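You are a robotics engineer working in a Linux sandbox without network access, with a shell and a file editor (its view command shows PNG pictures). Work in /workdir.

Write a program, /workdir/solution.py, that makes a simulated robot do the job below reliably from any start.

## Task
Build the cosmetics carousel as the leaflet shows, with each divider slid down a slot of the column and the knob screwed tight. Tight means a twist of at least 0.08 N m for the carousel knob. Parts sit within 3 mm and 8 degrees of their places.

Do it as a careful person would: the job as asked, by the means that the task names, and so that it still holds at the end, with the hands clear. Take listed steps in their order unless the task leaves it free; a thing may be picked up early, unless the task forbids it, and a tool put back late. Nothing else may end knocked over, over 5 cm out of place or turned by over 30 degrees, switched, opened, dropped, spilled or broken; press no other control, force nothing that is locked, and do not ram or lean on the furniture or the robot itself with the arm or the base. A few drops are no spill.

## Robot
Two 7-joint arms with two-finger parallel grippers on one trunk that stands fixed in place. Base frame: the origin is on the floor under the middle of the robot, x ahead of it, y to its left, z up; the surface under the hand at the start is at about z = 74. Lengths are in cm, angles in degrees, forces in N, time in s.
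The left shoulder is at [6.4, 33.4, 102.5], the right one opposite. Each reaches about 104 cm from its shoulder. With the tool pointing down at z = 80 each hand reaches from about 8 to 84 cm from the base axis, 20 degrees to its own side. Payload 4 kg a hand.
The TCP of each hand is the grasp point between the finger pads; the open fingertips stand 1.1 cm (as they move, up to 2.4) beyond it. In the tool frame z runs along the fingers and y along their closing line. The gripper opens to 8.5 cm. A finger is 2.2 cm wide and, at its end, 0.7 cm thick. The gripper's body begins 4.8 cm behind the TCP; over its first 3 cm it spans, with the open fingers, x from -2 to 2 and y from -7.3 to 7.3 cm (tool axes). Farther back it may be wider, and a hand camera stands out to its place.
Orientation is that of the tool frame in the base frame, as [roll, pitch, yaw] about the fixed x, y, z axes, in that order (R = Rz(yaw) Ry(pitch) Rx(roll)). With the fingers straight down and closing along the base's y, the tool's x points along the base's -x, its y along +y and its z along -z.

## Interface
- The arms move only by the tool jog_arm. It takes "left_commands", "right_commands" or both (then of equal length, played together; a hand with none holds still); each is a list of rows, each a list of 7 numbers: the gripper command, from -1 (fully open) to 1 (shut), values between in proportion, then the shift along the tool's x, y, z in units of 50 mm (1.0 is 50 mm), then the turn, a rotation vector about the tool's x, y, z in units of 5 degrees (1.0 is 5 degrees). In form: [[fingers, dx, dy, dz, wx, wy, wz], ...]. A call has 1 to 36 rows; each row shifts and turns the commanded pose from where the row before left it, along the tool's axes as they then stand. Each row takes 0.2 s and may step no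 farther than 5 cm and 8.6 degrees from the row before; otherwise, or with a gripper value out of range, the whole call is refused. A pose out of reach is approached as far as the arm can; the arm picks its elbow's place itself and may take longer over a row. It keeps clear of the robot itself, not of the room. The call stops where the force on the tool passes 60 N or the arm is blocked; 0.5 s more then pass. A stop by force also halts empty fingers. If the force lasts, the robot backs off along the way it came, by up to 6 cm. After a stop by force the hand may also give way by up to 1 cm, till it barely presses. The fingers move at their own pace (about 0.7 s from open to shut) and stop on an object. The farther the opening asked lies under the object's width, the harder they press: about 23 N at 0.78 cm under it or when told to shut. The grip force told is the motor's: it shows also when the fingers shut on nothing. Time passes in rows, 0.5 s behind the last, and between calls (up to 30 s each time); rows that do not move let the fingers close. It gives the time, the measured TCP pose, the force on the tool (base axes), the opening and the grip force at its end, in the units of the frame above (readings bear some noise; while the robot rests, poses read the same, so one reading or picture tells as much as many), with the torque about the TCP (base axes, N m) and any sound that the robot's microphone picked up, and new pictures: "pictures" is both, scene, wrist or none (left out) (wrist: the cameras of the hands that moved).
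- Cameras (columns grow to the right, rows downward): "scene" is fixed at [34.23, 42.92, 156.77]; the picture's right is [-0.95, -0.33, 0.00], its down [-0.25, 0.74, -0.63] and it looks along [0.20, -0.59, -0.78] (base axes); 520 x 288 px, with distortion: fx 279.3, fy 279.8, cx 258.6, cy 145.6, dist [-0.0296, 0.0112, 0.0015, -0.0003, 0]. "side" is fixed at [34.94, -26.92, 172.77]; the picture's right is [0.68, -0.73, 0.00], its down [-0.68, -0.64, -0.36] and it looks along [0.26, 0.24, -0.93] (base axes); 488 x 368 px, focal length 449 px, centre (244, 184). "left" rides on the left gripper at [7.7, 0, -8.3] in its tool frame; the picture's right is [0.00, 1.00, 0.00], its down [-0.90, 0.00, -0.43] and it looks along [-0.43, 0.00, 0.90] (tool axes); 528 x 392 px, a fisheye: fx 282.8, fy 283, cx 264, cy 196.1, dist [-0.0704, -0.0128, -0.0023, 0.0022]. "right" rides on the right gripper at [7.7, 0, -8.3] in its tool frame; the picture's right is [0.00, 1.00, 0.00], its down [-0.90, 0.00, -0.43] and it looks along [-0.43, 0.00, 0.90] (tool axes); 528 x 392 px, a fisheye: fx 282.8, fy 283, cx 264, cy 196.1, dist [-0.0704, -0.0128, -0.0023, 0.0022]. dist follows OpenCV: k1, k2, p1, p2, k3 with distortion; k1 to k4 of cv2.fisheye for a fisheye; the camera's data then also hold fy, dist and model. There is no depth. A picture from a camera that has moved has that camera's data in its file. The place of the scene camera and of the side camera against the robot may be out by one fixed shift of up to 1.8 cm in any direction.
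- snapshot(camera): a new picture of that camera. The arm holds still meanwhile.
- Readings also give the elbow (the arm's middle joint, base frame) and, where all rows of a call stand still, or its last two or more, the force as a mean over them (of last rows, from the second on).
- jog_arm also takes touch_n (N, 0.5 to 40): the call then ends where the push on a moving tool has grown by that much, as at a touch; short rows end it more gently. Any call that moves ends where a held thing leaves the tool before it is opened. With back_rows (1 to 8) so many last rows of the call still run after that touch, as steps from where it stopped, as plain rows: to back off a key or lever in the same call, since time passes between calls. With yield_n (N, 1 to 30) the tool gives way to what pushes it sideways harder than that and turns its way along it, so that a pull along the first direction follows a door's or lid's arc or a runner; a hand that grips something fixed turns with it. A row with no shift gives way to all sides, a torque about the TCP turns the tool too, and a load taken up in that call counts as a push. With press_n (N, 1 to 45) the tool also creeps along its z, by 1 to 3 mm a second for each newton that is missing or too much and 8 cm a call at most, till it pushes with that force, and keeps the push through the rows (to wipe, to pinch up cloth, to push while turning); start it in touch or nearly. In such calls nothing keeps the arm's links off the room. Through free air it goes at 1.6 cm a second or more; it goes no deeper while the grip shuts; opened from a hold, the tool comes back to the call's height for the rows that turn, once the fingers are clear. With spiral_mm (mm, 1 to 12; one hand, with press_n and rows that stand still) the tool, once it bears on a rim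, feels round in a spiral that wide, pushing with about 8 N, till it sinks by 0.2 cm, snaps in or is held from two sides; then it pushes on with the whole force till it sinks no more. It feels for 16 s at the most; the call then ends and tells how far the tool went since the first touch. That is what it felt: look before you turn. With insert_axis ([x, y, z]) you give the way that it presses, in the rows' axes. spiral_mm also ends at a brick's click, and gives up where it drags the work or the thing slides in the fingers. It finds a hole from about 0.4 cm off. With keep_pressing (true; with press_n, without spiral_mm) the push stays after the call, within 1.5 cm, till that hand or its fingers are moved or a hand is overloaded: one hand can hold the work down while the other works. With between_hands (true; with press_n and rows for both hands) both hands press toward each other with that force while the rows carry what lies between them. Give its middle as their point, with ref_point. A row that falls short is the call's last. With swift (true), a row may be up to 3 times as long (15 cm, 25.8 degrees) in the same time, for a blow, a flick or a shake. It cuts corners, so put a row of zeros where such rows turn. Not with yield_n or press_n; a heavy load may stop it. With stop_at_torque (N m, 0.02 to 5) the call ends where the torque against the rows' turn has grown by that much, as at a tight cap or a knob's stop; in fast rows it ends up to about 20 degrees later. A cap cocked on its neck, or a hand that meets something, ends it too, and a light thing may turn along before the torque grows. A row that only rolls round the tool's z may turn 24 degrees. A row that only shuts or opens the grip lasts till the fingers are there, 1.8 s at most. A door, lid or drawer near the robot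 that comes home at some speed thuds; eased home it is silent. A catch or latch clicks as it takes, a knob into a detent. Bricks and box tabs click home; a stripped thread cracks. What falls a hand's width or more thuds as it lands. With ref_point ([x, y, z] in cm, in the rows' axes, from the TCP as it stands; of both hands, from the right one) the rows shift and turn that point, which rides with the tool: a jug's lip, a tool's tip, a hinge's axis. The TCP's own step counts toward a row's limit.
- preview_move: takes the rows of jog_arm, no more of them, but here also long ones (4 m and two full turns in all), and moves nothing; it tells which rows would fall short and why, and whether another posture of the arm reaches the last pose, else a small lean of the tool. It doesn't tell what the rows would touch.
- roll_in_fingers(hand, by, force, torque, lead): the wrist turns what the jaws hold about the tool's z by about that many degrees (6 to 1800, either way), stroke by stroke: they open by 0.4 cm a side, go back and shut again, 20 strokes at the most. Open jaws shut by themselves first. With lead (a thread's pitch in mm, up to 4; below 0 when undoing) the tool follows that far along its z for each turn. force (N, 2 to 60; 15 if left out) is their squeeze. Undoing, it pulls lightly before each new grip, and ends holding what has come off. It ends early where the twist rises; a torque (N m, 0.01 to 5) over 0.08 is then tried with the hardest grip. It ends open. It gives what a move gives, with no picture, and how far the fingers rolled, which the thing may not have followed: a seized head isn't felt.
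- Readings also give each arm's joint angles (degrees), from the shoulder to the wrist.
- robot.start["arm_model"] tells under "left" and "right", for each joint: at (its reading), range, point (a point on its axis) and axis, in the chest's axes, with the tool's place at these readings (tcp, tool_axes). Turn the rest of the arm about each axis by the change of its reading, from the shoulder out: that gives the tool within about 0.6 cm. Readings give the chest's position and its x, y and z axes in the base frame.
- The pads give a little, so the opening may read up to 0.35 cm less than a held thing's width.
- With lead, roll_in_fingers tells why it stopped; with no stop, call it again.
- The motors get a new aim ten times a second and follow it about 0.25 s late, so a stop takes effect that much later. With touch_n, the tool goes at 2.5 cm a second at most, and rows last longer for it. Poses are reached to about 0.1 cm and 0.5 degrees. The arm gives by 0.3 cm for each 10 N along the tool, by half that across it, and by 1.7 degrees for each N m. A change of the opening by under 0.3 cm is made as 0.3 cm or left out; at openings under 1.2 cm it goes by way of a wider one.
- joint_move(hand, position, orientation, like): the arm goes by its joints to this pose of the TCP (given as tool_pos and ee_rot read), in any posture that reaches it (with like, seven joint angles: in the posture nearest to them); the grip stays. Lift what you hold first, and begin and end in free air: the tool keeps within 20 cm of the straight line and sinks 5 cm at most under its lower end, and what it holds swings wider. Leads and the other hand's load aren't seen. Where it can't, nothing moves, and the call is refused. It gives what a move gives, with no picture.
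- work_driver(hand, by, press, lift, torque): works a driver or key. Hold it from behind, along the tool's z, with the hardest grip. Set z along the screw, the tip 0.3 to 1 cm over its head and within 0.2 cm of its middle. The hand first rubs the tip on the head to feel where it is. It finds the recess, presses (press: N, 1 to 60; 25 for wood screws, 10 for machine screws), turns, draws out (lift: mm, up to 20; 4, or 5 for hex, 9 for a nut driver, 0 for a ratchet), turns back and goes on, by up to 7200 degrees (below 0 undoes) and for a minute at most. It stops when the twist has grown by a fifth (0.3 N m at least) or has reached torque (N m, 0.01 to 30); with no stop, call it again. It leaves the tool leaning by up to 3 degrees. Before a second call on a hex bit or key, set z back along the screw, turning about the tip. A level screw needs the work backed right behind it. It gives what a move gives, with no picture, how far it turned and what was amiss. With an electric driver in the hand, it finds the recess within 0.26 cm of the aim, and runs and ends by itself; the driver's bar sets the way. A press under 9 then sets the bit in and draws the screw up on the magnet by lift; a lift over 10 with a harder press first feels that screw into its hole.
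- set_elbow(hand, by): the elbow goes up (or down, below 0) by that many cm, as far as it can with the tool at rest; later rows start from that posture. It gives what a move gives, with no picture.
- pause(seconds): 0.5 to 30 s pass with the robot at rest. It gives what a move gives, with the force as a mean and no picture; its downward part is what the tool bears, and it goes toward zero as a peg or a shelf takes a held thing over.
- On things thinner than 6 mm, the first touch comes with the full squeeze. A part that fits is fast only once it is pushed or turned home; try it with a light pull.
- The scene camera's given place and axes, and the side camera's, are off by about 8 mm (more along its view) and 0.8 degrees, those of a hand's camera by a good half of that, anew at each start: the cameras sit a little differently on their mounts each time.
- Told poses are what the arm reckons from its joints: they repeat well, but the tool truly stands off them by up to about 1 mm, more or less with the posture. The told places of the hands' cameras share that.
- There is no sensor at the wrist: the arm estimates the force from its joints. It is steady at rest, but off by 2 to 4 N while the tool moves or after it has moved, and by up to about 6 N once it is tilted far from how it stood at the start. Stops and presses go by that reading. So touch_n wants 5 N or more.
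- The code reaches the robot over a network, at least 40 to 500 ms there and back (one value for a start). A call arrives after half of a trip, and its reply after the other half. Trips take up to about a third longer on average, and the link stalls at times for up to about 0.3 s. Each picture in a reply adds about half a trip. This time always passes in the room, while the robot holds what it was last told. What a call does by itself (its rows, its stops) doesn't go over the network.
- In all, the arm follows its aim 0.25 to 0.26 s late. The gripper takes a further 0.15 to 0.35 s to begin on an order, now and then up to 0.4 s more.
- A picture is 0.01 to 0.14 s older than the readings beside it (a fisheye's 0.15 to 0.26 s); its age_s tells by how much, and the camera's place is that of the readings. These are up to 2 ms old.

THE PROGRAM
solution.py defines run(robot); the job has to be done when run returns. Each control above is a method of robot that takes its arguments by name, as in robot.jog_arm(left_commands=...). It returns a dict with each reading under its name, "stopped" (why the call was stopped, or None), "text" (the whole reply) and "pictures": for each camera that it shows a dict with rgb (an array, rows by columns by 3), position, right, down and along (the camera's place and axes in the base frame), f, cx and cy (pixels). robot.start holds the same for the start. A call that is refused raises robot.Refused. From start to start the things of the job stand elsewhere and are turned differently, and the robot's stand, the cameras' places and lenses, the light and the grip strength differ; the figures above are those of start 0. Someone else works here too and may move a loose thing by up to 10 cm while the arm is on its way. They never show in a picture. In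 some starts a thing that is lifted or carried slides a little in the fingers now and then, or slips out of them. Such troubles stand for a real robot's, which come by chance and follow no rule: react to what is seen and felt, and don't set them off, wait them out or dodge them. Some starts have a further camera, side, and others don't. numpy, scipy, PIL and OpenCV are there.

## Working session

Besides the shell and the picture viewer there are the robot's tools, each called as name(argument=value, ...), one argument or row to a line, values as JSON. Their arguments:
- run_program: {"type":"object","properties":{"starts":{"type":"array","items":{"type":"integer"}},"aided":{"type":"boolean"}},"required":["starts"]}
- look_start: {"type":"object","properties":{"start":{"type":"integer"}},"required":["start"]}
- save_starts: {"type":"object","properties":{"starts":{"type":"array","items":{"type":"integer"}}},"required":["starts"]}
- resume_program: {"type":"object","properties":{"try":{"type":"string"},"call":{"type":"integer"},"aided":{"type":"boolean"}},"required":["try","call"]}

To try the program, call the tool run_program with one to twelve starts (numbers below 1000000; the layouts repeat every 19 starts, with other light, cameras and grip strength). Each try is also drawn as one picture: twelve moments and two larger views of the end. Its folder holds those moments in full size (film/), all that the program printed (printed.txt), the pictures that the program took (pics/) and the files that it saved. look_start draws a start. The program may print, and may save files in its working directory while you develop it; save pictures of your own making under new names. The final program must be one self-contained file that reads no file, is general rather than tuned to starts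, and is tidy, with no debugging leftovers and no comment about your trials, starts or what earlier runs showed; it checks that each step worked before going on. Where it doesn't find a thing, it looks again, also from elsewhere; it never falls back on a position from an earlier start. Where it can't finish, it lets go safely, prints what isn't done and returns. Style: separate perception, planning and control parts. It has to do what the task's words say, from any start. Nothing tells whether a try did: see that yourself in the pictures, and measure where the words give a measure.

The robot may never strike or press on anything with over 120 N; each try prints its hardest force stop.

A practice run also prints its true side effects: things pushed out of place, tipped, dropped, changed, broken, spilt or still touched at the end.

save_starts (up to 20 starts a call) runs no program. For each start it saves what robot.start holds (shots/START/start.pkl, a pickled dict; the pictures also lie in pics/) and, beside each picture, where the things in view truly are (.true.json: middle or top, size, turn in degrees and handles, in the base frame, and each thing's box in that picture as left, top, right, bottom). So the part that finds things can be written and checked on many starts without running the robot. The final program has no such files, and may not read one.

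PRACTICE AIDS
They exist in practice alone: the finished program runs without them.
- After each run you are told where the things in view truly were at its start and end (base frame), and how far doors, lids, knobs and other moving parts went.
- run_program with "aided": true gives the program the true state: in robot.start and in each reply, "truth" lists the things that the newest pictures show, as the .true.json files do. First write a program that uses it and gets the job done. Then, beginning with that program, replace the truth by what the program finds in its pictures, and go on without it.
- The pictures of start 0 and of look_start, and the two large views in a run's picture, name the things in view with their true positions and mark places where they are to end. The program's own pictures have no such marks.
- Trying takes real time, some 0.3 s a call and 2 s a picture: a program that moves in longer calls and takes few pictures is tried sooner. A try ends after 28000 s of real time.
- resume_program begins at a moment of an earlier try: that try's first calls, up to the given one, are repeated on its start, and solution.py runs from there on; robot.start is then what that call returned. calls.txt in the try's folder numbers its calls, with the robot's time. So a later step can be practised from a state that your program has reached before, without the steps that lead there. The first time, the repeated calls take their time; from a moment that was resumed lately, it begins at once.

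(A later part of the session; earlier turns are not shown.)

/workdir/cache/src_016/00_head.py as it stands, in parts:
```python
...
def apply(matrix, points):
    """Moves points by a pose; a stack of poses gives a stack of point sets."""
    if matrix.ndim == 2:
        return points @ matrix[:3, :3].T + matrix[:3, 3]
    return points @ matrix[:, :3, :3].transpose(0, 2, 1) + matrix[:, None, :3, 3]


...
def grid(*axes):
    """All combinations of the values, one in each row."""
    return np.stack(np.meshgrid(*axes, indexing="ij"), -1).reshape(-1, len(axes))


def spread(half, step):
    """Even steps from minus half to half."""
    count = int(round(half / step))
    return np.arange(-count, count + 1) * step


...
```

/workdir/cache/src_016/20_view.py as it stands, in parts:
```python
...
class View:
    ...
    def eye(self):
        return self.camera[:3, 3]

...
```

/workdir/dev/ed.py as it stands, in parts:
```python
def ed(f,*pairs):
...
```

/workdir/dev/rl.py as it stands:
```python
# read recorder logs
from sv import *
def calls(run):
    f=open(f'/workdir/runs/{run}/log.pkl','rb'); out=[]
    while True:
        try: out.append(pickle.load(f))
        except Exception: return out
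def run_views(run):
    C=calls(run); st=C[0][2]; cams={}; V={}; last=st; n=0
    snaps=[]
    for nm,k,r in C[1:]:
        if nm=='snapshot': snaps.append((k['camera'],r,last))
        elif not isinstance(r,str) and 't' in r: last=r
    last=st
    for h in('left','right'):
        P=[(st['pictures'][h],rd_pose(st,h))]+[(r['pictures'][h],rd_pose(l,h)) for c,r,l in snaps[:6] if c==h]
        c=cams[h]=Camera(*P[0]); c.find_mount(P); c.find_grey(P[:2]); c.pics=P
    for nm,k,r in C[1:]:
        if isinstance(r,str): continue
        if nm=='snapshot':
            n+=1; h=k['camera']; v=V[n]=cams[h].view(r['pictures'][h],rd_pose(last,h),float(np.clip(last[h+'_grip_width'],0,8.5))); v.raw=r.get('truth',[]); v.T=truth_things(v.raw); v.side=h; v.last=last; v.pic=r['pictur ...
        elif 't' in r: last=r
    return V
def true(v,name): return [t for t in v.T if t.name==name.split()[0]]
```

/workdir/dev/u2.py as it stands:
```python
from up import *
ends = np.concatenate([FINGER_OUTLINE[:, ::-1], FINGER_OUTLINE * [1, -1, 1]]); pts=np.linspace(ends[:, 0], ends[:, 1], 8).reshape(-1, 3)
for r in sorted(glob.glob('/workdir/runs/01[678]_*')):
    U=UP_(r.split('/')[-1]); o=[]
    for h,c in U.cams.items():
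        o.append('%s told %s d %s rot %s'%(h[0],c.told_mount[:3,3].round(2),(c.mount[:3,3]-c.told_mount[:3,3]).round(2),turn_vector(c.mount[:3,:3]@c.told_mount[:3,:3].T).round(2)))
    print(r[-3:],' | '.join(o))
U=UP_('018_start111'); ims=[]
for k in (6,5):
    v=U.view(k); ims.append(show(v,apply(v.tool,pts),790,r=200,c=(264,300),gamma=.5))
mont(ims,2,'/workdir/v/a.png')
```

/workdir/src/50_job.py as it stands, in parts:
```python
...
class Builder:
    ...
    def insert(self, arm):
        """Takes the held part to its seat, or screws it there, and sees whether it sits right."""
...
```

```bash
cd /workdir; cat src/26_scene.py src/40_control.py
```

```text
# ==================================================================================================
# Perception: the scene, and the part in the hand
# ==================================================================================================

SEAT_DOUBT = (0.05, 0.05, 0.01, 0.1, 0.1, 1.5)
ROD_DOUBT = np.array([0.2, 0.2, 0.015, 0.1, 0.1, 0.1])


def agrees(a, b, gap, rise, tilt):
    """Whether two poses of a thing agree in level place, height and the line of their axes."""
    upright = abs(a[:3, 2] @ b[:3, 2]) > np.cos(np.radians(tilt))
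    return level_gap(a, b) < gap and abs(a[2, 3] - b[2, 3]) < rise and upright


class Cloth:
    """The room that cloth takes beside the board: from where the views agree on a cloth's colour
    at the table, upward as far as they don't show anything else."""

    def __init__(self, views, board):
        self.low, self.cell = np.array([20.0, -90.0, board.position[2] + 1.0]), 1.5
        volume = Volume(views, self.low, self.low + (94, 180, 46), self.cell)
        (blue, shown), (pink, _) = volume.tally("blue"), volume.tally("pink")
        taken = np.maximum(blue, pink) >= 0.55 * shown - 0.1
        along = (volume.points[:, :, 0] - board.position) @ board.pose[:3, 1]
        base = taken[:, :, 0] & (shown[:, :, 0] > 1.5) & (np.abs(along) > BOARD.half[1])
        taken[:, :, 0] = ndimage.binary_opening(base)
        taken = np.logical_and.accumulate(taken, axis=2)
        self.field = np.full(taken.shape, 99.0)
        if taken.any():
            self.field = (ndimage.distance_transform_edt(~taken) - 0.6) * self.cell

    def distance(self, points):
        cells = np.moveaxis((points - self.low) / self.cell, -1, 0)
        return ndimage.map_coordinates(self.field, cells, order=1, mode="nearest")


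class Scene:
    """What is known of the things on the table. A part that is held or lost isn't among them."""

    def __init__(self):
        self.things, self.scenery, self.built = {}, [], []
        self.table, self.survey_views = TABLE_GUESS, []

    def others(self, *names):
        return [thing for thing in self.things.values() if thing.name not in names]

    def distance(self, points, ignore=(), most=4.0):
        """How far points are from the nearest surface, up to a limit."""
        gaps = np.minimum(points[:, 2] - self.table, most)
        for cloth in self.scenery[1:]:
            gaps = np.minimum(gaps, cloth.distance(points))
        low, high = points.min(0) - most, points.max(0) + most
        for thing in self.others(*ignore):
            nearest = np.clip(thing.position, low, high)
            if np.linalg.norm(thing.position - nearest) < thing.shape.radius:
                local = (points - thing.position) @ thing.pose[:3, :3]
                near = np.flatnonzero(np.all(np.abs(local) < thing.shape.half + most, axis=1))
                gaps[near] = np.minimum(gaps[near], thing.shape.distance(local[near]))
        return gaps

    def bare(self, points):
        """From 0 to 1 for points at table height: did the survey show bare table there?"""
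        return np.max([lookup(view.clear() * view.likeness("table"), view.project(points))
                       for view in self.survey_views], axis=0)

    # ------------------------------------------------------------------------------- loose things

    def find_setting(self, views):
        """Finds the board, the leaflet and the cloth. Returns whether the board was seen."""
        volume = Volume(views, (28, -66, self.table + 0.4), (112, 66, self.table + 2), 0.75)
        for name, shape in (("board", BOARD), ("leaflet", LEAFLET)):
            others = self.others(name)
            guesses = volume.guesses(shape, RESTS[shape], [self.table], others)
            thing, _ = pursue(name, shape, guesses, views, others)
            if thing:
                self.things[name] = thing
        if "board" not in self.things:
            return False
        board = self.things["board"]
        board.pose = upright_at([*board.position[:2], self.table + BOARD.half[2]], board.pose)
        self.scenery = [self.things.get("leaflet", board), Cloth(views, board)]
        self.survey_views = views
        return True

    def find_parts(self, names, views):
        """Searches all round the board for parts, the large ones first."""
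        volume = self.volume(views, self.things["board"].position - (3, 0, 0), (36, 56), 0.75)
        for name in sorted(names, key=lambda name: -PARTS[name][0].radius + 9 * (name == "column")):
            thing = self.search(name, volume)
            if thing and name in DIVIDERS and not self.built and abs(thing.axis[2]) > 0.98:
                place = upright_at(thing.position - (DIVIDER.half[2] - 0.9) * UP, thing.pose)
                self.things[f"holder of {name}"] = Thing(f"holder of {name}", HOLDER, place)

    def volume(self, views, middle, half, cell):
        low, high = middle[:2] - half, middle[:2] + half
        top = max(self.floors(middle, max(half))) + 9.5
        return Volume(views, (*low, self.table + 0.3), (*high, top), cell, self.scenery)

    def floors(self, middle, reach):
        """The heights at which a part may rest near a point: the table's, and the carousel's."""
        tops = [self.table + height for name, height in FLOORS.items() if name in self.built]
        return [self.table + 0.6] + (tops[-2:] if self.by_carousel(middle, reach + 8) else [])

    def search(self, name, volume, hints=()):
        """Looks for a part in a volume, first in its usual rests, and notes it if it is there."""
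        shape, others = PARTS[name][0], self.others(name)
        middle = volume.points.mean((0, 1, 2))
        floors, best = self.floors(middle, middle[1] - volume.low[1]), (None, 0.0)
        propped = floors + [self.table + 2.4]
        for rests, levels in ((RESTS[shape], floors), (RESTS[shape] + TUMBLES[shape], propped)):
            guesses = [place for place in volume.guesses(shape, rests, levels, others)
                       if self.upholds(Thing(name, shape, place))]
            found = pursue(name, shape, [*hints, *guesses], volume.views, others)
            best, hints = found if found[1] > 1.1 * best[1] else best, ()
            if best[1] > SURE:
                break
        return self.note(*best)

    def upholds(self, thing):
        """Whether there is something for a thing to rest on."""
        return self.distance(thing.skin(), [thing.name]).min() < 1.6

    def note(self, thing, score):
        """Takes a find into the scene if it is to be believed, and returns it."""
        if score <= LIKELY or not self.upholds(thing):
            return None
        if angle_between(thing.axis, UP) < 2.5:
            thing.pose[:3, :3] = turn_onto(thing.axis, UP) @ thing.pose[:3, :3]
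        self.things[thing.name] = thing
        return thing

    def refind(self, name, views):
        """Finds a part anew in close views, where it was or near by, or else forgets it."""
        old = self.things.pop(name)
        thing, score = identify(name, old.shape, [old.pose], views, self.others())
        if score > SURE and old.shape is not KNOB:
            return self.note(thing, score)
        return self.search(name, self.volume(views, old.position, (15, 15), 0.5), [old.pose])

    # ------------------------------------------------------------------------------- the carousel

    def by_carousel(self, point, reach):
        return "foot" in self.built and level_gap(self.things["foot"].pose, pose(point)) < reach

    def on_rod(self, thing):
        """Whether a part stands upright round the rod."""
        return "foot" in self.built and agrees(thing.pose, self.things["foot"].pose, 0.5, 10, 15)

    def slots(self):
        """The poses of a divider in each of the column's slots."""
        middle = at_height(self.things["column"].pose, self.table + PARTS[DIVIDERS[0]][1])
        return middle @ QUARTERS @ pose([-SLOT_RADIUS, 0, 0])

    def is_filled(self, slot):
        return any(level_gap(slot, self.things[name].pose) < 2
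                   for name in self.built if name in DIVIDERS)

    def seats(self, name):
        """The poses that a part may take in the carousel."""
        shape, height = PARTS[name]
        if "foot" not in self.things:
            return SPINS[:0]
        if shape is DIVIDER:
            return np.array([slot for slot in self.slots() if not self.is_filled(slot)])
        middle = at_height(pose(self.things["foot"].position), self.table + height)
        return middle @ (SPINS if shape.round else QUARTERS)

    def seat_of(self, name):
        """The seat in which a part is known to lie, or None."""
        if name not in self.things:
            return None
        place = self.things[name].pose
        seats = [seat for seat in self.seats(name) if agrees(place, seat, 0.4, 0.45, 6)]
        return max(seats, key=lambda seat: seat[:3, 0] @ place[:3, 0], default=None)

    def shows(self, name, seat, height, views):
        """Whether the views show a part at its seat, and not stuck up to a height over it."""
        supports = []
        for rise in [0, *np.arange(0.6, height + 0.15, 0.6)]:
            thing = Thing(name, PARTS[name][0], raised(seat, rise))
            thing, support = fit(thing, views, SEAT_DOUBT, self.others(name), 6)
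            supports.append(support if level_gap(thing.pose, seat) < 0.45 else 0.0)
        return supports[0] > max(LIKELY, max(supports) - 0.03)

    def move_carousel(self, motion):
        for name in self.built:
            self.things[name] = self.things[name].moved(motion @ self.things[name].pose)

    def find_rod(self, views):
        """Corrects the carousel's place by the tip of its rod. Returns whether that was seen."""
        place = raised(self.things["foot"].pose, FOOT.half[2] - ROD_TIP.half[2])
        tip, others = Thing("rod", ROD_TIP, place), self.others("foot")
        rough, _ = scan(tip, views, ROD_DOUBT, others)
        found, support = fit(rough, views, ROD_DOUBT, others, prior=place)
        if support > 2 * LIKELY:
            self.move_carousel(pose((found.position - tip.position) * [1, 1, 0]))
        return support > 2 * LIKELY

    def find_body(self, views):
        """Looks round about for the carousel's topmost large part. Returns whether it was seen."""
        guide = self.things[[name for name in self.built if name in GUIDES][-1]]
        reach, others = np.array([15, 15, guide.shape.half[2]]), self.others(*self.built)
        volume = Volume(views, guide.position - reach, guide.position + reach, 0.5, self.scenery)
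        guesses = volume.guesses(guide.shape, RESTS[guide.shape][:1], [volume.low[2]], others)
        thing, score = pursue(guide.name, guide.shape, [guide.pose, *guesses], views, others)
        if score > LIKELY:
            self.move_carousel(pose((thing.position - guide.position) * [1, 1, 0]))
        return score > LIKELY

    def find_turn(self, views):
        """Corrects how far the column, with the dividers in it, has turned about the rod."""
        middle = pose(self.things["foot"].position)
        names = [name for name in self.built if not self.things[name].shape.round]
        for angles, blur in ((spread(44, 2), 2), (spread(3, 0.5), 0)) if names else ():
            motions, score = middle @ spins(angles) @ inverse(middle), -1e-3 * np.abs(angles)
            for view, name in itertools.product(views, names):
                points, tangents = self.things[name].visible_edges(view, self.others(name))
                score += view.backing(motions @ self.things[name].pose, points, tangents, blur)
            self.move_carousel(motions[score.argmax()])

    def find_filled(self, views):
        """Corrects which slots are filled, as the column looks the same after a quarter turn."""
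        names, others = [name for name in self.built if name in DIVIDERS], self.others(*DIVIDERS)
        if names:
            scores = [fit(Thing("divider", DIVIDER, slot), views, SEAT_DOUBT, others)[1]
                      + 0.1 * self.is_filled(slot) for slot in self.slots()]
            for name, slot in zip(names, self.slots()[np.argsort(scores)[::-1]]):
                self.things[name].pose = slot

    def find_carousel(self, views):
        """Finds the carousel anew. Returns whether it was seen."""
        if not self.find_rod(views):
            if not self.find_body(views):
                return False
            self.find_rod(views)
        self.find_turn(views)
        return True


def explained(thing, view, others):
    """How many separate spots of edge, beside its own colour, a thing explains in a view, less
    those that it lacks. Spots count the more, the rarer their direction is."""
    points, tangents = thing.visible_edges(view, others)
    if len(points) < 8:
        return 0.0
    marks = Marks(view, thing.pose, points, tangents, 2.5)
    spots = 1 / (np.linalg.norm(marks.pixels - marks.pixels[:, None], axis=2) < 2.5).sum(1)
    weights = spots / np.sqrt((marks.normals @ marks.normals.T) ** 8 @ spots)
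    sides = marks.pixels + np.array([[[3]], [[-3]]]) * marks.normals
    coloured = 0.4 + 0.6 * lookup(view.likeness(thing.shape.colour), sides).max(0)
    evidence = marks.misses(thing.pose, 2.0)[1] * coloured - CHANCE
    return spots.sum() * np.average(evidence, weights=weights)


def find_in_hand(held, view, others):
    """Fits a held thing, given in the tool's frame. The jaws fix it along their closing line, but
    it may have slid between them, most likely downward, or swung about the pads."""
    others = [other.moved(inverse(view.tool) @ other.pose) for other in others]
    down = unit(-view.tool[2, :3] * [1, 0, 1])
    across, pivot, view = np.cross(Y, down), apply(inverse(held.pose), PADS), view.in_tool_frame()

    def oddness(places):
        slide = places[..., :3, :3] @ pivot + places[..., :3, 3] - PADS
        angle = np.degrees(np.arccos(np.clip(places[..., :3, 2] @ held.axis, -1, 1)))
        fall = slide @ down
        return (np.log1p(np.square(fall / np.where(fall > 0, 0.5, 0.2)))
                + 1.7 * np.log1p(np.square(slide @ across / 0.15))
                + 1.7 * np.log1p(np.square(angle / 2.5)))

    slides, rough = grid(np.arange(-1.2, 3.4, 0.15), spread(0.9, 0.15)) @ [down, across], []
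    for angle in (*spread(6, 1.5), *range(-45, -8, 3), *range(9, 46, 3)):
        swung = pose(PADS, turn(angle * Y)) @ pose(-PADS) @ held.pose
        places = shifted(np.tile(swung, (len(slides), 1, 1)), slides)
        points, tangents = held.moved(shifted(swung, 0.5 * down)).visible_edges(view, others, 400)
        evidence = view.backing(places, points, tangents, 2) / (len(points) + 30)
        score = 60 * evidence - oddness(places)
        rough.append((score.max(), places[score.argmax()]))
    starts = [shifted(held.pose, fall * down) for fall in (0, 0.3, 0.6, 0.9, 1.2)]
    starts += [place for _, place in sorted(rough, key=lambda entry: -entry[0])[:5]]
    doubt = np.diag([0, 0.03, 0, 0.4, 0.75, 0.4])
    swing = np.radians(np.cross(0.75 * Y, held.position - PADS))
    doubt[:3, [0, 2, 4]] = np.c_[0.04 * across, 0.2 * down, swing]
    fits = [fit(held.moved(place), [view], doubt, others)[0] for place in starts]
    return max(fits, key=lambda thing: explained(thing, view, others) - oddness(thing.pose))


# ==================================================================================================
# Control
# ==================================================================================================

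TOUCH = 7.0  # N
PRESS = 8.0  # N
TIGHT = 0.15  # N m, well over the 0.08 that count as tight
THREAD_PITCH = 1.25  # mm
THREAD_LENGTH = 7.5  # mm, from the knob's first touch to its seat


class Trouble(Exception):
    """A step didn't go as planned; it may be tried again."""


class OutOfReach(Trouble):
    """An arm couldn't take up a pose."""

    def __init__(self, arm, how):
        super().__init__(f"the {arm.side} arm {how} a pose")
        self.arm = arm


class BadGrip(Trouble):
    """A part is held in a way that doesn't serve."""


class Link:
    """The robot, and its latest readings."""

    def __init__(self, robot):
        self.robot, self.readings = robot, robot.start

    def call(self, control, **arguments):
        """Runs a control and returns why it was stopped, or None."""
        try:
            self.readings = getattr(self.robot, control)(**arguments)
        except self.robot.Refused as refusal:
            raise Trouble(f"{control} was refused: {refusal}") from refusal
        return self.readings["stopped"]

    def jog(self, rows, **options):
        """Plays the rows of one or both hands, given by side, in calls of the allowed length."""
        count = max(map(len, rows.values()))
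        rows = {f"{side}_commands": some + [some[-1][:1] + [0.0] * 6] * (count - len(some))
                for side, some in rows.items()}
        for first in range(0, count, 36):
            commands = {key: some[first:first + 36] for key, some in rows.items()}
            stopped = self.call("jog_arm", **commands, **options)
            if stopped:
                return stopped
        return None


class Arm:
    """One arm with its gripper and its camera. A held thing is kept in the tool's frame."""

    def __init__(self, link, side):
        self.link, self.side = link, side
        self.reach = Reach(side, link.readings)
        self.opening, self.held, self.plan = OPEN, None, None
        self.camera = Camera(link.readings["pictures"][side], self.pose)

    def reading(self, name):
        return self.link.readings[f"{self.side}_{name}"]

    @property
    def pose(self):
        rotation = Rotation.from_euler("xyz", self.reading("ee_rot"), degrees=True)
        return pose(self.reading("tool_pos"), rotation.as_matrix())

    @property
    def width(self):
        return float(np.clip(self.reading("grip_width"), 0, OPEN))

    @property
    def load(self):
        """The held thing in the base frame."""
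        return self.held.moved(self.pose @ self.held.pose)

    @property
    def azimuth(self):
        """The hand's azimuth, unwrapped by the last joint's angle."""
        twist = self.reading("joint angles")[6] * (-1 if self.side == "left" else 1)
        rough = self.reach.azimuth(self.pose) + twist
        return rough + wrap(facing_angles(self.pose[:3, :3])[0] - rough)

    def sweep(self, waypoints, step=4.5, turn_step=8.0):
        return self.reach.sweep(self.pose, self.azimuth, waypoints, step, turn_step)

    def rows(self, poses):
        """The rows of jog_arm that step through the poses."""
        fingers, rows = 1 - 2 * self.opening / OPEN, []
        for before, after in zip([self.pose, *poses], poses):
            step = inverse(before) @ after
            rows.append(np.r_[fingers, step[:3, 3] / 5, turn_vector(step[:3, :3]) / 5].tolist())
        return rows

    def rows_through(self, waypoints, step=4.5):
        """Rows that lead through the waypoints and let the arm come to rest at the last."""
        return self.rows(self.sweep(waypoints, step) + [waypoints[-1]] * 2)

    def move(self, *waypoints, step=4.5, **options):
        """Moves through the waypoints and returns why the move was stopped, or None."""
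        return self.link.jog({self.side: self.rows_through(waypoints, step)}, **options)

    def go(self, *waypoints, step=4.5):
        """Moves through free air, and makes sure that the hand has arrived with its load."""
        stopped = self.move(*waypoints, step=step)
        if self.held and not self.grips():
            raise Trouble(f"the {self.held.name} slipped out of the fingers")
        if stopped:
            raise Trouble(f"a move was stopped: {stopped}")
        if not alike(self.pose, waypoints[-1], 0.6, 3):
            raise OutOfReach(self, "fell short of")

    def lower(self, *waypoints, step=0.5, touch=TOUCH):
        """Goes down through the waypoints until it bears on something; a stop with nothing borne
        comes from the force estimate's error. Returns the height that is left."""
        for _ in range(4):
            before = self.pose[2, 3]
            ahead = [waypoint for waypoint in waypoints[:-1] if waypoint[2, 3] < before]
            stopped = self.move(*ahead, waypoints[-1], step=step, touch_n=touch)
            left = self.pose[2, 3] - waypoints[-1][2, 3]
            bears = self.reading("force")[2] > touch - 2
            if not stopped or bears or left < 0.2 or before - self.pose[2, 3] < 0.15:
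                break
        return left

    def grip(self, opening):
        self.opening = opening
        self.link.jog({self.side: self.rows([self.pose])})

    def grips(self):
        """Whether the jaws are as far apart as the planned pinch has it."""
        width = self.plan.pinch.width
        return max(width - 0.45, 0.1) < self.width < width + 0.45

    def press_down(self, poses, **options):
        down = (-self.pose[2, :3]).tolist()
        self.link.jog({self.side: self.rows(poses)}, press_n=PRESS, insert_axis=down, **options)

    def feel_for_hole(self, width_mm):
        """Lets what the hand holds feel its way down into a hole that it has just missed."""
        self.press_down([self.pose] * 3, spiral_mm=width_mm)

    def drag(self, shift):
        """Slides what lies under the finger tips along the table."""
        self.press_down([self.pose] * 3 + self.sweep([shifted(self.pose, shift)], 0.6))

    def roll(self, angle, torque):
        """Turns what the jaws hold along a thread. Returns whether the twist rose to the torque."""
        stopped = self.link.call("roll_in_fingers", hand=self.side, by=angle, force=15,
                                 torque=torque, lead=float(np.copysign(THREAD_PITCH, angle)))
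        return "torque" in (stopped or "")

    def turn_back(self, tool):
        """Lifts the hand off the thread, and turns it as it stood at a tool pose."""
        above = raised(self.pose, 1.5)
        self.move(above, pose(above[:3, 3], tool[:3, :3]))

    def screw(self):
        """Turns the nut between the jaws down its thread, and lets go. Returns whether it came
        tight; a rise of the twist well before the thread's end counts only if it comes again."""
        start, travel, rises = self.pose, 0.0, 0
        for _ in range(5):
            rises = rises + 1 if self.roll(900, TIGHT) else 0
            travel += THREAD_PITCH * self.link.readings["fingers rolled"] / 360
            tight = rises > (travel < 0.85 * THREAD_LENGTH)
            if tight:
                break
        self.grip(opening_for(self.plan.pinch))
        self.turn_back(start)
        return tight

    def unscrew(self):
        """Undoes the nut between the jaws until they hold it free of its thread."""
        start = self.pose
        for _ in range(5):
            self.roll(-900, 3 * TIGHT)
            if self.grips():
                self.turn_back(start)
                return
        raise Trouble("the knob doesn't come off its thread")

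    def raise_elbow(self):
        with contextlib.suppress(Trouble):
            self.link.call("set_elbow", hand=self.side, by=15)

    def wound_up(self):
        """Whether the joints have strayed far from the posture that the plans reckon with."""
        joints = self.reading("joint angles")
        return joints[1] < 0 or max(abs(joints[2]), abs(joints[4])) > 110

    def unwind(self, tool):
        """Goes to a tool pose by the joints, into the usual posture."""
        angles = Rotation.from_matrix(tool[:3, :3]).as_euler("xyz", degrees=True)
        self.link.call("joint_move", hand=self.side, position=tool[:3, 3].tolist(),
                       orientation=angles.tolist(), like=[0, 25, 0, 80, 0, 75, 0])

    def shot(self):
        return self.link.robot.snapshot(camera=self.side)["pictures"][self.side], self.pose

    def look(self):
        return self.camera.view(*self.shot(), self.width)
```

```bash
cd /workdir; cat dev/up.py; cat dev/ed.py; ls shots | tr '\n' ' '; grep -n "FINGER_OUTLINE" -A12 src/12_models.py | head -60; cd dev; python3 u2.py
```

```text
# views of unaided runs from their pics folder
from cs import *
class UP_:
    def __init__(s,run):
        n=run.split('start')[1]; st=pickle.load(open(f'/workdir/shots/{n}/start.pkl','rb')); s.P={}
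        for p in glob.glob(f'/workdir/runs/{run}/pics/*.png'):
            k,h=os.path.basename(p)[:-4].split('_')
            if int(k) and h in('left','right'): s.P[int(k)]=(h,p)
        s.cams={h:Camera(st['pictures'][h],rd_pose(st,h)) for h in('left','right')}
        for h,c in s.cams.items():
            S=[c.first_shot]+[s.shot(k) for k in sorted(s.P)[:6] if s.P[k][0]==h]; c.find_mount(S); c.find_grey(S[:2])
    def shot(s,k):
        h,p=s.P[k]; j=json.load(open(p[:-3]+'json')); j['rgb']=cv2.imread(p)[...,::-1].copy()
        return j,told_pose(j)@inverse(s.cams[h].told_mount)
    def view(s,k,width=OPEN): return s.cams[s.P[k][0]].view(*s.shot(k),width)
def stack(xy,yaw,upto):
    S=Scene(); S.things['foot']=Thing('foot',FOOT,pose([*xy,81])); S.built=['foot']
    for name in list(PARTS)[1:list(PARTS).index(upto)+1]:
        p=S.seats(name)[0]
        if name=='column': p=p@pose(rotation=spin(yaw))
        S.things[name]=Thing(name,PARTS[name][0],p); S.built.append(name)
    return S
def ed(f,*pairs):
    import glob
    p=glob.glob(f'/workdir/src/{f}*.py')[0] if f[0].isdigit() else '/workdir/'+f; s=open(p).read()
    for a,b in zip(pairs[::2],pairs[1::2]):
        if isinstance(a,tuple):
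            i=s.index(a[0]); j=s.index(a[1],i) if a[1] else len(s); s=s[:i]+b+s[j:]
        else:
            assert s.count(a)==1,(f,s.count(a),a); s=s.replace(a,b)
    open(p,'w').write(s)
0 1 10 100 101 102 103 104 105 106 107 108 109 11 110 111 112 113 114 115 116 117 118 12 13 14 15 16 17 18 2 3 4 5 6 7 8 9 55:FINGER_OUTLINE = np.array([
56-    (1.042, -4.942, 0.768, 1.018, -4.393, 0.791),
57-    (0.704, -4.263, 1.040, -0.904, -4.264, 0.992),
58-    (-1.061, -4.263, 0.853, -1.076, -4.262, -2.137),
59-    (0.728, -5.553, -1.906, 0.704, -5.563, 0.149),
60-    (0.775, -6.628, -3.453, 0.749, -6.097, -3.237),
61-    (1.223, -7.058, -6.261, 1.219, -7.306, -4.375),
62-    (1.698, -3.130, -4.749, 1.724, -2.271, -5.757),
63-    (1.747, -3.354, -6.272, 1.722, -3.903, -5.632),
64-    (1.069, -1.130, -4.932, 1.039, -0.643, -4.940),
65-    (1.057, -0.408, -5.034, 1.045, -0.017, -5.126),
66-    (-1.024, -6.109, -4.077, -1.142, -6.019, -5.302),
67-    (1.236, -7.106, -3.642, 1.238, -6.685, -3.526),
100 l told [ 7.72 -0.05 -8.32] d [-0.29 -0.43  0.28] rot [-0.16 -0.1   0.02] | r told [ 7.71 -0.02 -8.26] d [ 0.43  0.06 -0.18] rot [ 0.18  0.41 -0.08]
102 l told [ 7.73 -0.02 -8.32] d [-0.14 -0.69  0.09] rot [ 0.4   0.03 -0.16] | r told [ 7.72 -0.01 -8.26] d [-0.17 -0.26 -0.26] rot [ 0.18 -0.12  0.08]
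104 l told [ 7.73  0.01 -8.34] d [-0.13 -0.1  -0.22] rot [-0.25  0.23 -0.52] | r told [ 7.68  0.   -8.25] d [ 0.58  0.12 -0.34] rot [-0.23 -0.12 -0.21]
105 l told [ 7.71 -0.02 -8.31] d [ 0.02 -0.25  0.17] rot [-0.14  0.11 -0.24] | r told [ 7.69 -0.01 -8.26] d [-0.02 -0.33  0.03] rot [-0.05 -0.41  0.2 ]
106 l told [ 7.71  0.02 -8.31] d [0.39 0.33 0.02] rot [-0.24  0.1  -0.12] | r told [ 7.7   0.   -8.27] d [0.35 0.16 0.32] rot [-0.18  0.16 -0.02]
108 l told [ 7.66  0.04 -8.33] d [ 0.22 -0.27 -0.58] rot [-0.04  0.15 -0.31] | r told [ 7.68  0.01 -8.28] d [-0.16  0.45  0.03] rot [ 0.04 -0.74  0.54]
109 l told [ 7.65  0.01 -8.19] d [ 0.55 -0.1  -1.11] rot [-0.09  0.02 -0.15] | r told [ 7.71 -0.02 -8.27] d [ 0.07 -0.09 -0.56] rot [-0.01 -0.09 -0.17]
114 l told [ 7.66  0.01 -8.35] d [ 0.25  0.04 -0.09] rot [-0.5   0.02 -0.14] | r told [ 7.66 -0.04 -8.27] d [-0.16 -0.09  0.53] rot [-0.12 -0.24  0.38]
115 l told [ 7.68  0.01 -8.32] d [ 0.04  0.15 -0.51] rot [ 0.01 -0.15  0.06] | r told [ 7.72  0.   -8.26] d [ 0.42 -0.15 -0.48] rot [-0.07  0.24 -0.2 ]
117 l told [ 7.7  -0.01 -8.31] d [ 0.25  0.1  -0.05] rot [-0.29 -0.25  0.1 ] | r told [ 7.68 -0.02 -8.27] d [ 0.06  0.24 -0.52] rot [ 0.12 -0.12 -0.25]
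101 l told [ 7.65 -0.03 -8.31] d [ 0.42 -0.01 -0.72] rot [-0.66  0.43  0.48] | r told [ 7.7  -0.02 -8.27] d [-0.45 -0.17 -0.19] rot [ 0.02 -0.07  0.05]
103 l told [ 7.69 -0.04 -8.32] d [-0.12  0.31 -0.13] rot [ 0.39  0.34 -0.32] | r told [ 7.7  -0.02 -8.26] d [-0.03 -0.35 -0.88] rot [-0.5   0.15 -0.26]
107 l told [ 7.87  0.05 -8.22] d [-0.99  0.1   0.19] rot [ 0.05 -0.76  0.42] | r told [ 7.67  0.01 -8.28] d [-0.03 -0.04  0.37] rot [-0.54 -0.43  0.33]
110 l told [ 7.67  0.04 -8.34] d [ 0.08  0.06 -0.17] rot [-0.28 -0.32  0.29] | r told [ 7.65  0.03 -8.27] d [-0.59  0.11  0.4 ] rot [ 0.38  0.16 -0.45]
111 l told [ 7.67  0.01 -8.31] d [0.05 0.14 0.67] rot [-0.19  0.11 -0.01] | r told [ 7.2  -0.01 -7.28] d [ 1.12 -0.2  -0.71] rot [-0.62 -1.49 -1.08]
112 l told [ 7.7   0.02 -8.31] d [-0.12 -0.6   0.02] rot [ 0.12 -0.1  -0.02] | r told [ 7.67 -0.   -8.17] d [ 0.53  0.22 -1.13] rot [-0.01 -0.18 -0.34]
113 l told [ 7.67 -0.03 -8.33] d [-0.58 -0.07  0.54] rot [ 0.06 -0.05  0.07] | r told [ 7.68 -0.01 -8.28] d [-0.34 -0.13 -0.52] rot [-0.5  -0.24 -0.23]
116 l told [ 7.68 -0.   -8.3 ] d [-0.5   0.21  0.84] rot [-0.39 -0.01 -0.44] | r told [ 7.73 -0.01 -8.24] d [-0.52 -0.05 -0.45] rot [-0.08 -0.22 -0.15]
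118 l told [ 7.67 -0.01 -8.33] d [ 0.59  0.16 -0.82] rot [-0.52 -0.19 -0.16] | r told [ 7.66 -0.04 -8.27] d [ 0.97  0.22 -0.77] rot [-0.04 -0.78  0.06]
```

save_starts(
  starts=[1000,1001,1002,1003,1004,1005,1006,1007,1008,1009,1010,1011,1012,1013,1014,1015,1016,1017,1018,1019],
)

```text
shots/1000: start.pkl, pics/000_scene.true.json, pics/000_right.true.json, pics/000_left.true.json, pics/000_side.true.json
shots/1001: start.pkl, pics/000_scene.true.json, pics/000_right.true.json, pics/000_left.true.json, pics/000_side.true.json
shots/1002: start.pkl, pics/000_scene.true.json, pics/000_right.true.json, pics/000_left.true.json, pics/000_side.true.json
shots/1003: start.pkl, pics/000_scene.true.json, pics/000_right.true.json, pics/000_left.true.json, pics/000_side.true.json
shots/1004: start.pkl, pics/000_scene.true.json, pics/000_right.true.json, pics/000_left.true.json, pics/000_side.true.json
shots/1005: start.pkl, pics/000_scene.true.json, pics/000_right.true.json, pics/000_left.true.json, pics/000_side.true.json
shots/1006: start.pkl, pics/000_scene.true.json, pics/000_right.true.json, pics/000_left.true.json, pics/000_side.true.json
shots/1007: start.pkl, pics/000_scene.true.json, pics/000_right.true.json, pics/000_left.true.json, pics/000_side.true.json
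shots/1008: start.pkl, pics/000_scene.true.json, pics/000_right.true.json, pics/000_left.true.json, pics/000_side.true.json
shots/1009: start.pkl, pics/000_scene.true.json, pics/000_right.true.json, pics/000_left.true.json, pics/000_side.true.json
shots/1010: start.pkl, pics/000_scene.true.json, pics/000_right.true.json, pics/000_left.true.json, pics/000_side.true.json
shots/1011: start.pkl, pics/000_scene.true.json, pics/000_right.true.json, pics/000_left.true.json, pics/000_side.true.json
shots/1012: start.pkl, pics/000_scene.true.json, pics/000_right.true.json, pics/000_left.true.json, pics/000_side.true.json
shots/1013: start.pkl, pics/000_scene.true.json, pics/000_right.true.json, pics/000_left.true.json, pics/000_side.true.json
shots/1014: start.pkl, pics/000_scene.true.json, pics/000_right.true.json, pics/000_left.true.json, pics/000_side.true.json
shots/1015: start.pkl, pics/000_scene.true.json, pics/000_right.true.json, pics/000_left.true.json, pics/000_side.true.json
shots/1016: start.pkl, pics/000_scene.true.json, pics/000_right.true.json, pics/000_left.true.json, pics/000_side.true.json
shots/1017: start.pkl, pics/000_scene.true.json, pics/000_right.true.json, pics/000_left.true.json, pics/000_side.true.json
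shots/1018: start.pkl, pics/000_scene.true.json, pics/000_right.true.json, pics/000_left.true.json, pics/000_side.true.json
shots/1019: start.pkl, pics/000_scene.true.json, pics/000_right.true.json, pics/000_left.true.json, pics/000_side.true.json
```

save_starts(
  starts=[1020,1021,1022,1023,1024,1025,1026,1027,1028,1029,1030,1031,1032,1033,1034,1035,1036,1037,1038,1039],
)

```text
shots/1020: start.pkl, pics/000_scene.true.json, pics/000_right.true.json, pics/000_left.true.json, pics/000_side.true.json
shots/1021: start.pkl, pics/000_scene.true.json, pics/000_right.true.json, pics/000_left.true.json, pics/000_side.true.json
shots/1022: start.pkl, pics/000_scene.true.json, pics/000_right.true.json, pics/000_left.true.json, pics/000_side.true.json
shots/1023: start.pkl, pics/000_scene.true.json, pics/000_right.true.json, pics/000_left.true.json, pics/000_side.true.json
shots/1024: start.pkl, pics/000_scene.true.json, pics/000_right.true.json, pics/000_left.true.json, pics/000_side.true.json
shots/1025: start.pkl, pics/000_scene.true.json, pics/000_right.true.json, pics/000_left.true.json, pics/000_side.true.json
shots/1026: start.pkl, pics/000_scene.true.json, pics/000_right.true.json, pics/000_left.true.json, pics/000_side.true.json
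shots/1027: start.pkl, pics/000_scene.true.json, pics/000_right.true.json, pics/000_left.true.json, pics/000_side.true.json
shots/1028: start.pkl, pics/000_scene.true.json, pics/000_right.true.json, pics/000_left.true.json, pics/000_side.true.json
shots/1029: start.pkl, pics/000_scene.true.json, pics/000_right.true.json, pics/000_left.true.json, pics/000_side.true.json
shots/1030: start.pkl, pics/000_scene.true.json, pics/000_right.true.json, pics/000_left.true.json, pics/000_side.true.json
shots/1031: start.pkl, pics/000_scene.true.json, pics/000_right.true.json, pics/000_left.true.json, pics/000_side.true.json
shots/1032: start.pkl, pics/000_scene.true.json, pics/000_right.true.json, pics/000_left.true.json, pics/000_side.true.json
shots/1033: start.pkl, pics/000_scene.true.json, pics/000_right.true.json, pics/000_left.true.json, pics/000_side.true.json
shots/1034: start.pkl, pics/000_scene.true.json, pics/000_right.true.json, pics/000_left.true.json, pics/000_side.true.json
shots/1035: start.pkl, pics/000_scene.true.json, pics/000_right.true.json, pics/000_left.true.json, pics/000_side.true.json
shots/1036: start.pkl, pics/000_scene.true.json, pics/000_right.true.json, pics/000_left.true.json, pics/000_side.true.json
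shots/1037: start.pkl, pics/000_scene.true.json, pics/000_right.true.json, pics/000_left.true.json, pics/000_side.true.json
shots/1038: start.pkl, pics/000_scene.true.json, pics/000_right.true.json, pics/000_left.true.json, pics/000_side.true.json
shots/1039: start.pkl, pics/000_scene.true.json, pics/000_right.true.json, pics/000_left.true.json, pics/000_side.true.json
```

save_starts(
  starts=[1040,1041,1042,1043,1044,1045,1046,1047,1048,1049,1050,1051,1052,1053,1054,1055,1056,1057,1058,1059],
)

```text
shots/1040: start.pkl, pics/000_scene.true.json, pics/000_right.true.json, pics/000_left.true.json, pics/000_side.true.json
shots/1041: start.pkl, pics/000_scene.true.json, pics/000_right.true.json, pics/000_left.true.json, pics/000_side.true.json
shots/1042: start.pkl, pics/000_scene.true.json, pics/000_right.true.json, pics/000_left.true.json, pics/000_side.true.json
shots/1043: start.pkl, pics/000_scene.true.json, pics/000_right.true.json, pics/000_left.true.json, pics/000_side.true.json
shots/1044: start.pkl, pics/000_scene.true.json, pics/000_right.true.json, pics/000_left.true.json, pics/000_side.true.json
shots/1045: start.pkl, pics/000_scene.true.json, pics/000_right.true.json, pics/000_left.true.json, pics/000_side.true.json
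shots/1046: start.pkl, pics/000_scene.true.json, pics/000_right.true.json, pics/000_left.true.json, pics/000_side.true.json
shots/1047: start.pkl, pics/000_scene.true.json, pics/000_right.true.json, pics/000_left.true.json, pics/000_side.true.json
shots/1048: start.pkl, pics/000_scene.true.json, pics/000_right.true.json, pics/000_left.true.json, pics/000_side.true.json
shots/1049: start.pkl, pics/000_scene.true.json, pics/000_right.true.json, pics/000_left.true.json, pics/000_side.true.json
shots/1050: start.pkl, pics/000_scene.true.json, pics/000_right.true.json, pics/000_left.true.json, pics/000_side.true.json
shots/1051: start.pkl, pics/000_scene.true.json, pics/000_right.true.json, pics/000_left.true.json, pics/000_side.true.json
shots/1052: start.pkl, pics/000_scene.true.json, pics/000_right.true.json, pics/000_left.true.json, pics/000_side.true.json
shots/1053: start.pkl, pics/000_scene.true.json, pics/000_right.true.json, pics/000_left.true.json, pics/000_side.true.json
shots/1054: start.pkl, pics/000_scene.true.json, pics/000_right.true.json, pics/000_left.true.json, pics/000_side.true.json
shots/1055: start.pkl, pics/000_scene.true.json, pics/000_right.true.json, pics/000_left.true.json, pics/000_side.true.json
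shots/1056: start.pkl, pics/000_scene.true.json, pics/000_right.true.json, pics/000_left.true.json, pics/000_side.true.json
shots/1057: start.pkl, pics/000_scene.true.json, pics/000_right.true.json, pics/000_left.true.json, pics/000_side.true.json
shots/1058: start.pkl, pics/000_scene.true.json, pics/000_right.true.json, pics/000_left.true.json, pics/000_side.true.json
shots/1059: start.pkl, pics/000_scene.true.json, pics/000_right.true.json, pics/000_left.true.json, pics/000_side.true.json
```

save_starts(
  starts=[1060,1061,1062,1063,1064,1065,1066,1067,1068,1069,1070,1071,1072,1073,1074,1075,1076,1077,1078,1079],
)

```text
shots/1060: start.pkl, pics/000_scene.true.json, pics/000_right.true.json, pics/000_left.true.json, pics/000_side.true.json
shots/1061: start.pkl, pics/000_scene.true.json, pics/000_right.true.json, pics/000_left.true.json, pics/000_side.true.json
shots/1062: start.pkl, pics/000_scene.true.json, pics/000_right.true.json, pics/000_left.true.json, pics/000_side.true.json
shots/1063: start.pkl, pics/000_scene.true.json, pics/000_right.true.json, pics/000_left.true.json, pics/000_side.true.json
shots/1064: start.pkl, pics/000_scene.true.json, pics/000_right.true.json, pics/000_left.true.json, pics/000_side.true.json
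shots/1065: start.pkl, pics/000_scene.true.json, pics/000_right.true.json, pics/000_left.true.json, pics/000_side.true.json
shots/1066: start.pkl, pics/000_scene.true.json, pics/000_right.true.json, pics/000_left.true.json, pics/000_side.true.json
shots/1067: start.pkl, pics/000_scene.true.json, pics/000_right.true.json, pics/000_left.true.json, pics/000_side.true.json
shots/1068: start.pkl, pics/000_scene.true.json, pics/000_right.true.json, pics/000_left.true.json, pics/000_side.true.json
shots/1069: start.pkl, pics/000_scene.true.json, pics/000_right.true.json, pics/000_left.true.json, pics/000_side.true.json
shots/1070: start.pkl, pics/000_scene.true.json, pics/000_right.true.json, pics/000_left.true.json, pics/000_side.true.json
shots/1071: start.pkl, pics/000_scene.true.json, pics/000_right.true.json, pics/000_left.true.json, pics/000_side.true.json
shots/1072: start.pkl, pics/000_scene.true.json, pics/000_right.true.json, pics/000_left.true.json, pics/000_side.true.json
shots/1073: start.pkl, pics/000_scene.true.json, pics/000_right.true.json, pics/000_left.true.json, pics/000_side.true.json
shots/1074: start.pkl, pics/000_scene.true.json, pics/000_right.true.json, pics/000_left.true.json, pics/000_side.true.json
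shots/1075: start.pkl, pics/000_scene.true.json, pics/000_right.true.json, pics/000_left.true.json, pics/000_side.true.json
shots/1076: start.pkl, pics/000_scene.true.json, pics/000_right.true.json, pics/000_left.true.json, pics/000_side.true.json
shots/1077: start.pkl, pics/000_scene.true.json, pics/000_right.true.json, pics/000_left.true.json, pics/000_side.true.json
shots/1078: start.pkl, pics/000_scene.true.json, pics/000_right.true.json, pics/000_left.true.json, pics/000_side.true.json
shots/1079: start.pkl, pics/000_scene.true.json, pics/000_right.true.json, pics/000_left.true.json, pics/000_side.true.json
```

save_starts(
  starts=[1080,1081,1082,1083,1084,1085,1086,1087,1088,1089,1090,1091,1092,1093,1094,1095,1096,1097,1098,1099],
)

```text
shots/1080: start.pkl, pics/000_scene.true.json, pics/000_right.true.json, pics/000_left.true.json, pics/000_side.true.json
shots/1081: start.pkl, pics/000_scene.true.json, pics/000_right.true.json, pics/000_left.true.json, pics/000_side.true.json
shots/1082: start.pkl, pics/000_scene.true.json, pics/000_right.true.json, pics/000_left.true.json, pics/000_side.true.json
shots/1083: start.pkl, pics/000_scene.true.json, pics/000_right.true.json, pics/000_left.true.json, pics/000_side.true.json
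shots/1084: start.pkl, pics/000_scene.true.json, pics/000_right.true.json, pics/000_left.true.json, pics/000_side.true.json
shots/1085: start.pkl, pics/000_scene.true.json, pics/000_right.true.json, pics/000_left.true.json, pics/000_side.true.json
shots/1086: start.pkl, pics/000_scene.true.json, pics/000_right.true.json, pics/000_left.true.json, pics/000_side.true.json
shots/1087: start.pkl, pics/000_scene.true.json, pics/000_right.true.json, pics/000_left.true.json, pics/000_side.true.json
shots/1088: start.pkl, pics/000_scene.true.json, pics/000_right.true.json, pics/000_left.true.json, pics/000_side.true.json
shots/1089: start.pkl, pics/000_scene.true.json, pics/000_right.true.json, pics/000_left.true.json, pics/000_side.true.json
shots/1090: start.pkl, pics/000_scene.true.json, pics/000_right.true.json, pics/000_left.true.json, pics/000_side.true.json
shots/1091: start.pkl, pics/000_scene.true.json, pics/000_right.true.json, pics/000_left.true.json, pics/000_side.true.json
shots/1092: start.pkl, pics/000_scene.true.json, pics/000_right.true.json, pics/000_left.true.json, pics/000_side.true.json
shots/1093: start.pkl, pics/000_scene.true.json, pics/000_right.true.json, pics/000_left.true.json, pics/000_side.true.json
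shots/1094: start.pkl, pics/000_scene.true.json, pics/000_right.true.json, pics/000_left.true.json, pics/000_side.true.json
shots/1095: start.pkl, pics/000_scene.true.json, pics/000_right.true.json, pics/000_left.true.json, pics/000_side.true.json
shots/1096: start.pkl, pics/000_scene.true.json, pics/000_right.true.json, pics/000_left.true.json, pics/000_side.true.json
shots/1097: start.pkl, pics/000_scene.true.json, pics/000_right.true.json, pics/000_left.true.json, pics/000_side.true.json
shots/1098: start.pkl, pics/000_scene.true.json, pics/000_right.true.json, pics/000_left.true.json, pics/000_side.true.json
shots/1099: start.pkl, pics/000_scene.true.json, pics/000_right.true.json, pics/000_left.true.json, pics/000_side.true.json
```

```bash
cd /workdir; cat dev/cs.py | head -60; python3 - <<'E'
import sys; sys.path.insert(0,'dev')
from ed import ed
ed('22', """        shifts = grid(spread(1.2, 0.15), spread(1.2, 0.15), spread(1.2, 0.3)) + eye[:3, 3]
""", """        shifts = apply(self.told_mount, grid(spread(1.8, 0.15), spread(1.8, 0.15), spread(3, 0.3)))
""")
E
```

```text
from rl import *
SH={**{n:s for n,(s,_) in PARTS.items()},'board':BOARD,'leaflet':LEAFLET}
def mk(t): return None if t is None else Thing(t[0],HOLDER if 'holder' in t[0] else SH[t[0]],t[1].copy())
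def cases(runs,kinds):
    for run in runs:
        V=run_views(run); f=open(f'/workdir/runs/{run}/cases.pkl','rb')
        while True:
            try: c=pickle.load(f)
            except EOFError: break
            if c['kind'] not in kinds or any(n is None for n,_ in c['views']): continue
            c['views']=[V[n].holding(mk(h)) if h else V[n] for n,h in c['views']]; c['id']=f"{run[1:3]}_{run.split('start')[1]}/{c['call']}"
            if 'things' in c:
                S=c['scene']=Scene(); S.things={t[0]:mk(t) for t in c['things']}; S.built=c['built']; S.scenery=[S.things.get('leaflet',S.things['board'])]
            yield c
def runs_for(pat,part=None):
    R=sorted(p.split('/')[-2] for q in pat.split(',') for p in glob.glob(f'/workdir/runs/{q}*/cases.pkl')); return R if part is None else R[int(part)::2]
def raw(views,name,near):
    c=[t for v in views[::-1] for t in v.raw if name.split()[0] in t['name'] and 'centre' in t]
    return min(c,key=lambda t:np.linalg.norm(np.array(t['centre'])-near)) if c else None
def errs(name,place,t):
    tl=angle_between(place[:3,2],UP); tt=t['tilt']
    if name!='knob' and 'dish' not in name: tl,tt=min(tl,180-tl),min(tt,180-tt)
    return np.linalg.norm(place[:3,3]-t['centre']),abs(tl-tt)
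def pic(view,things,size=380,gamma=.8,txt='',others=()):
    P=[apply(t.pose,t.visible_edges(view,others)[0]) for t in things]; uv=view.project(np.vstack([t.skin() for t in things[:1]])); uv=np.clip(uv,0,view.size)
    return show(view,P[0],size,r=(uv.max(0)-uv.min(0)).max()/2*1.2+15,c=(uv.min(0)+uv.max(0))/2,gamma=gamma,txt=txt,pts2=P[1] if len(P)>1 else None)
```

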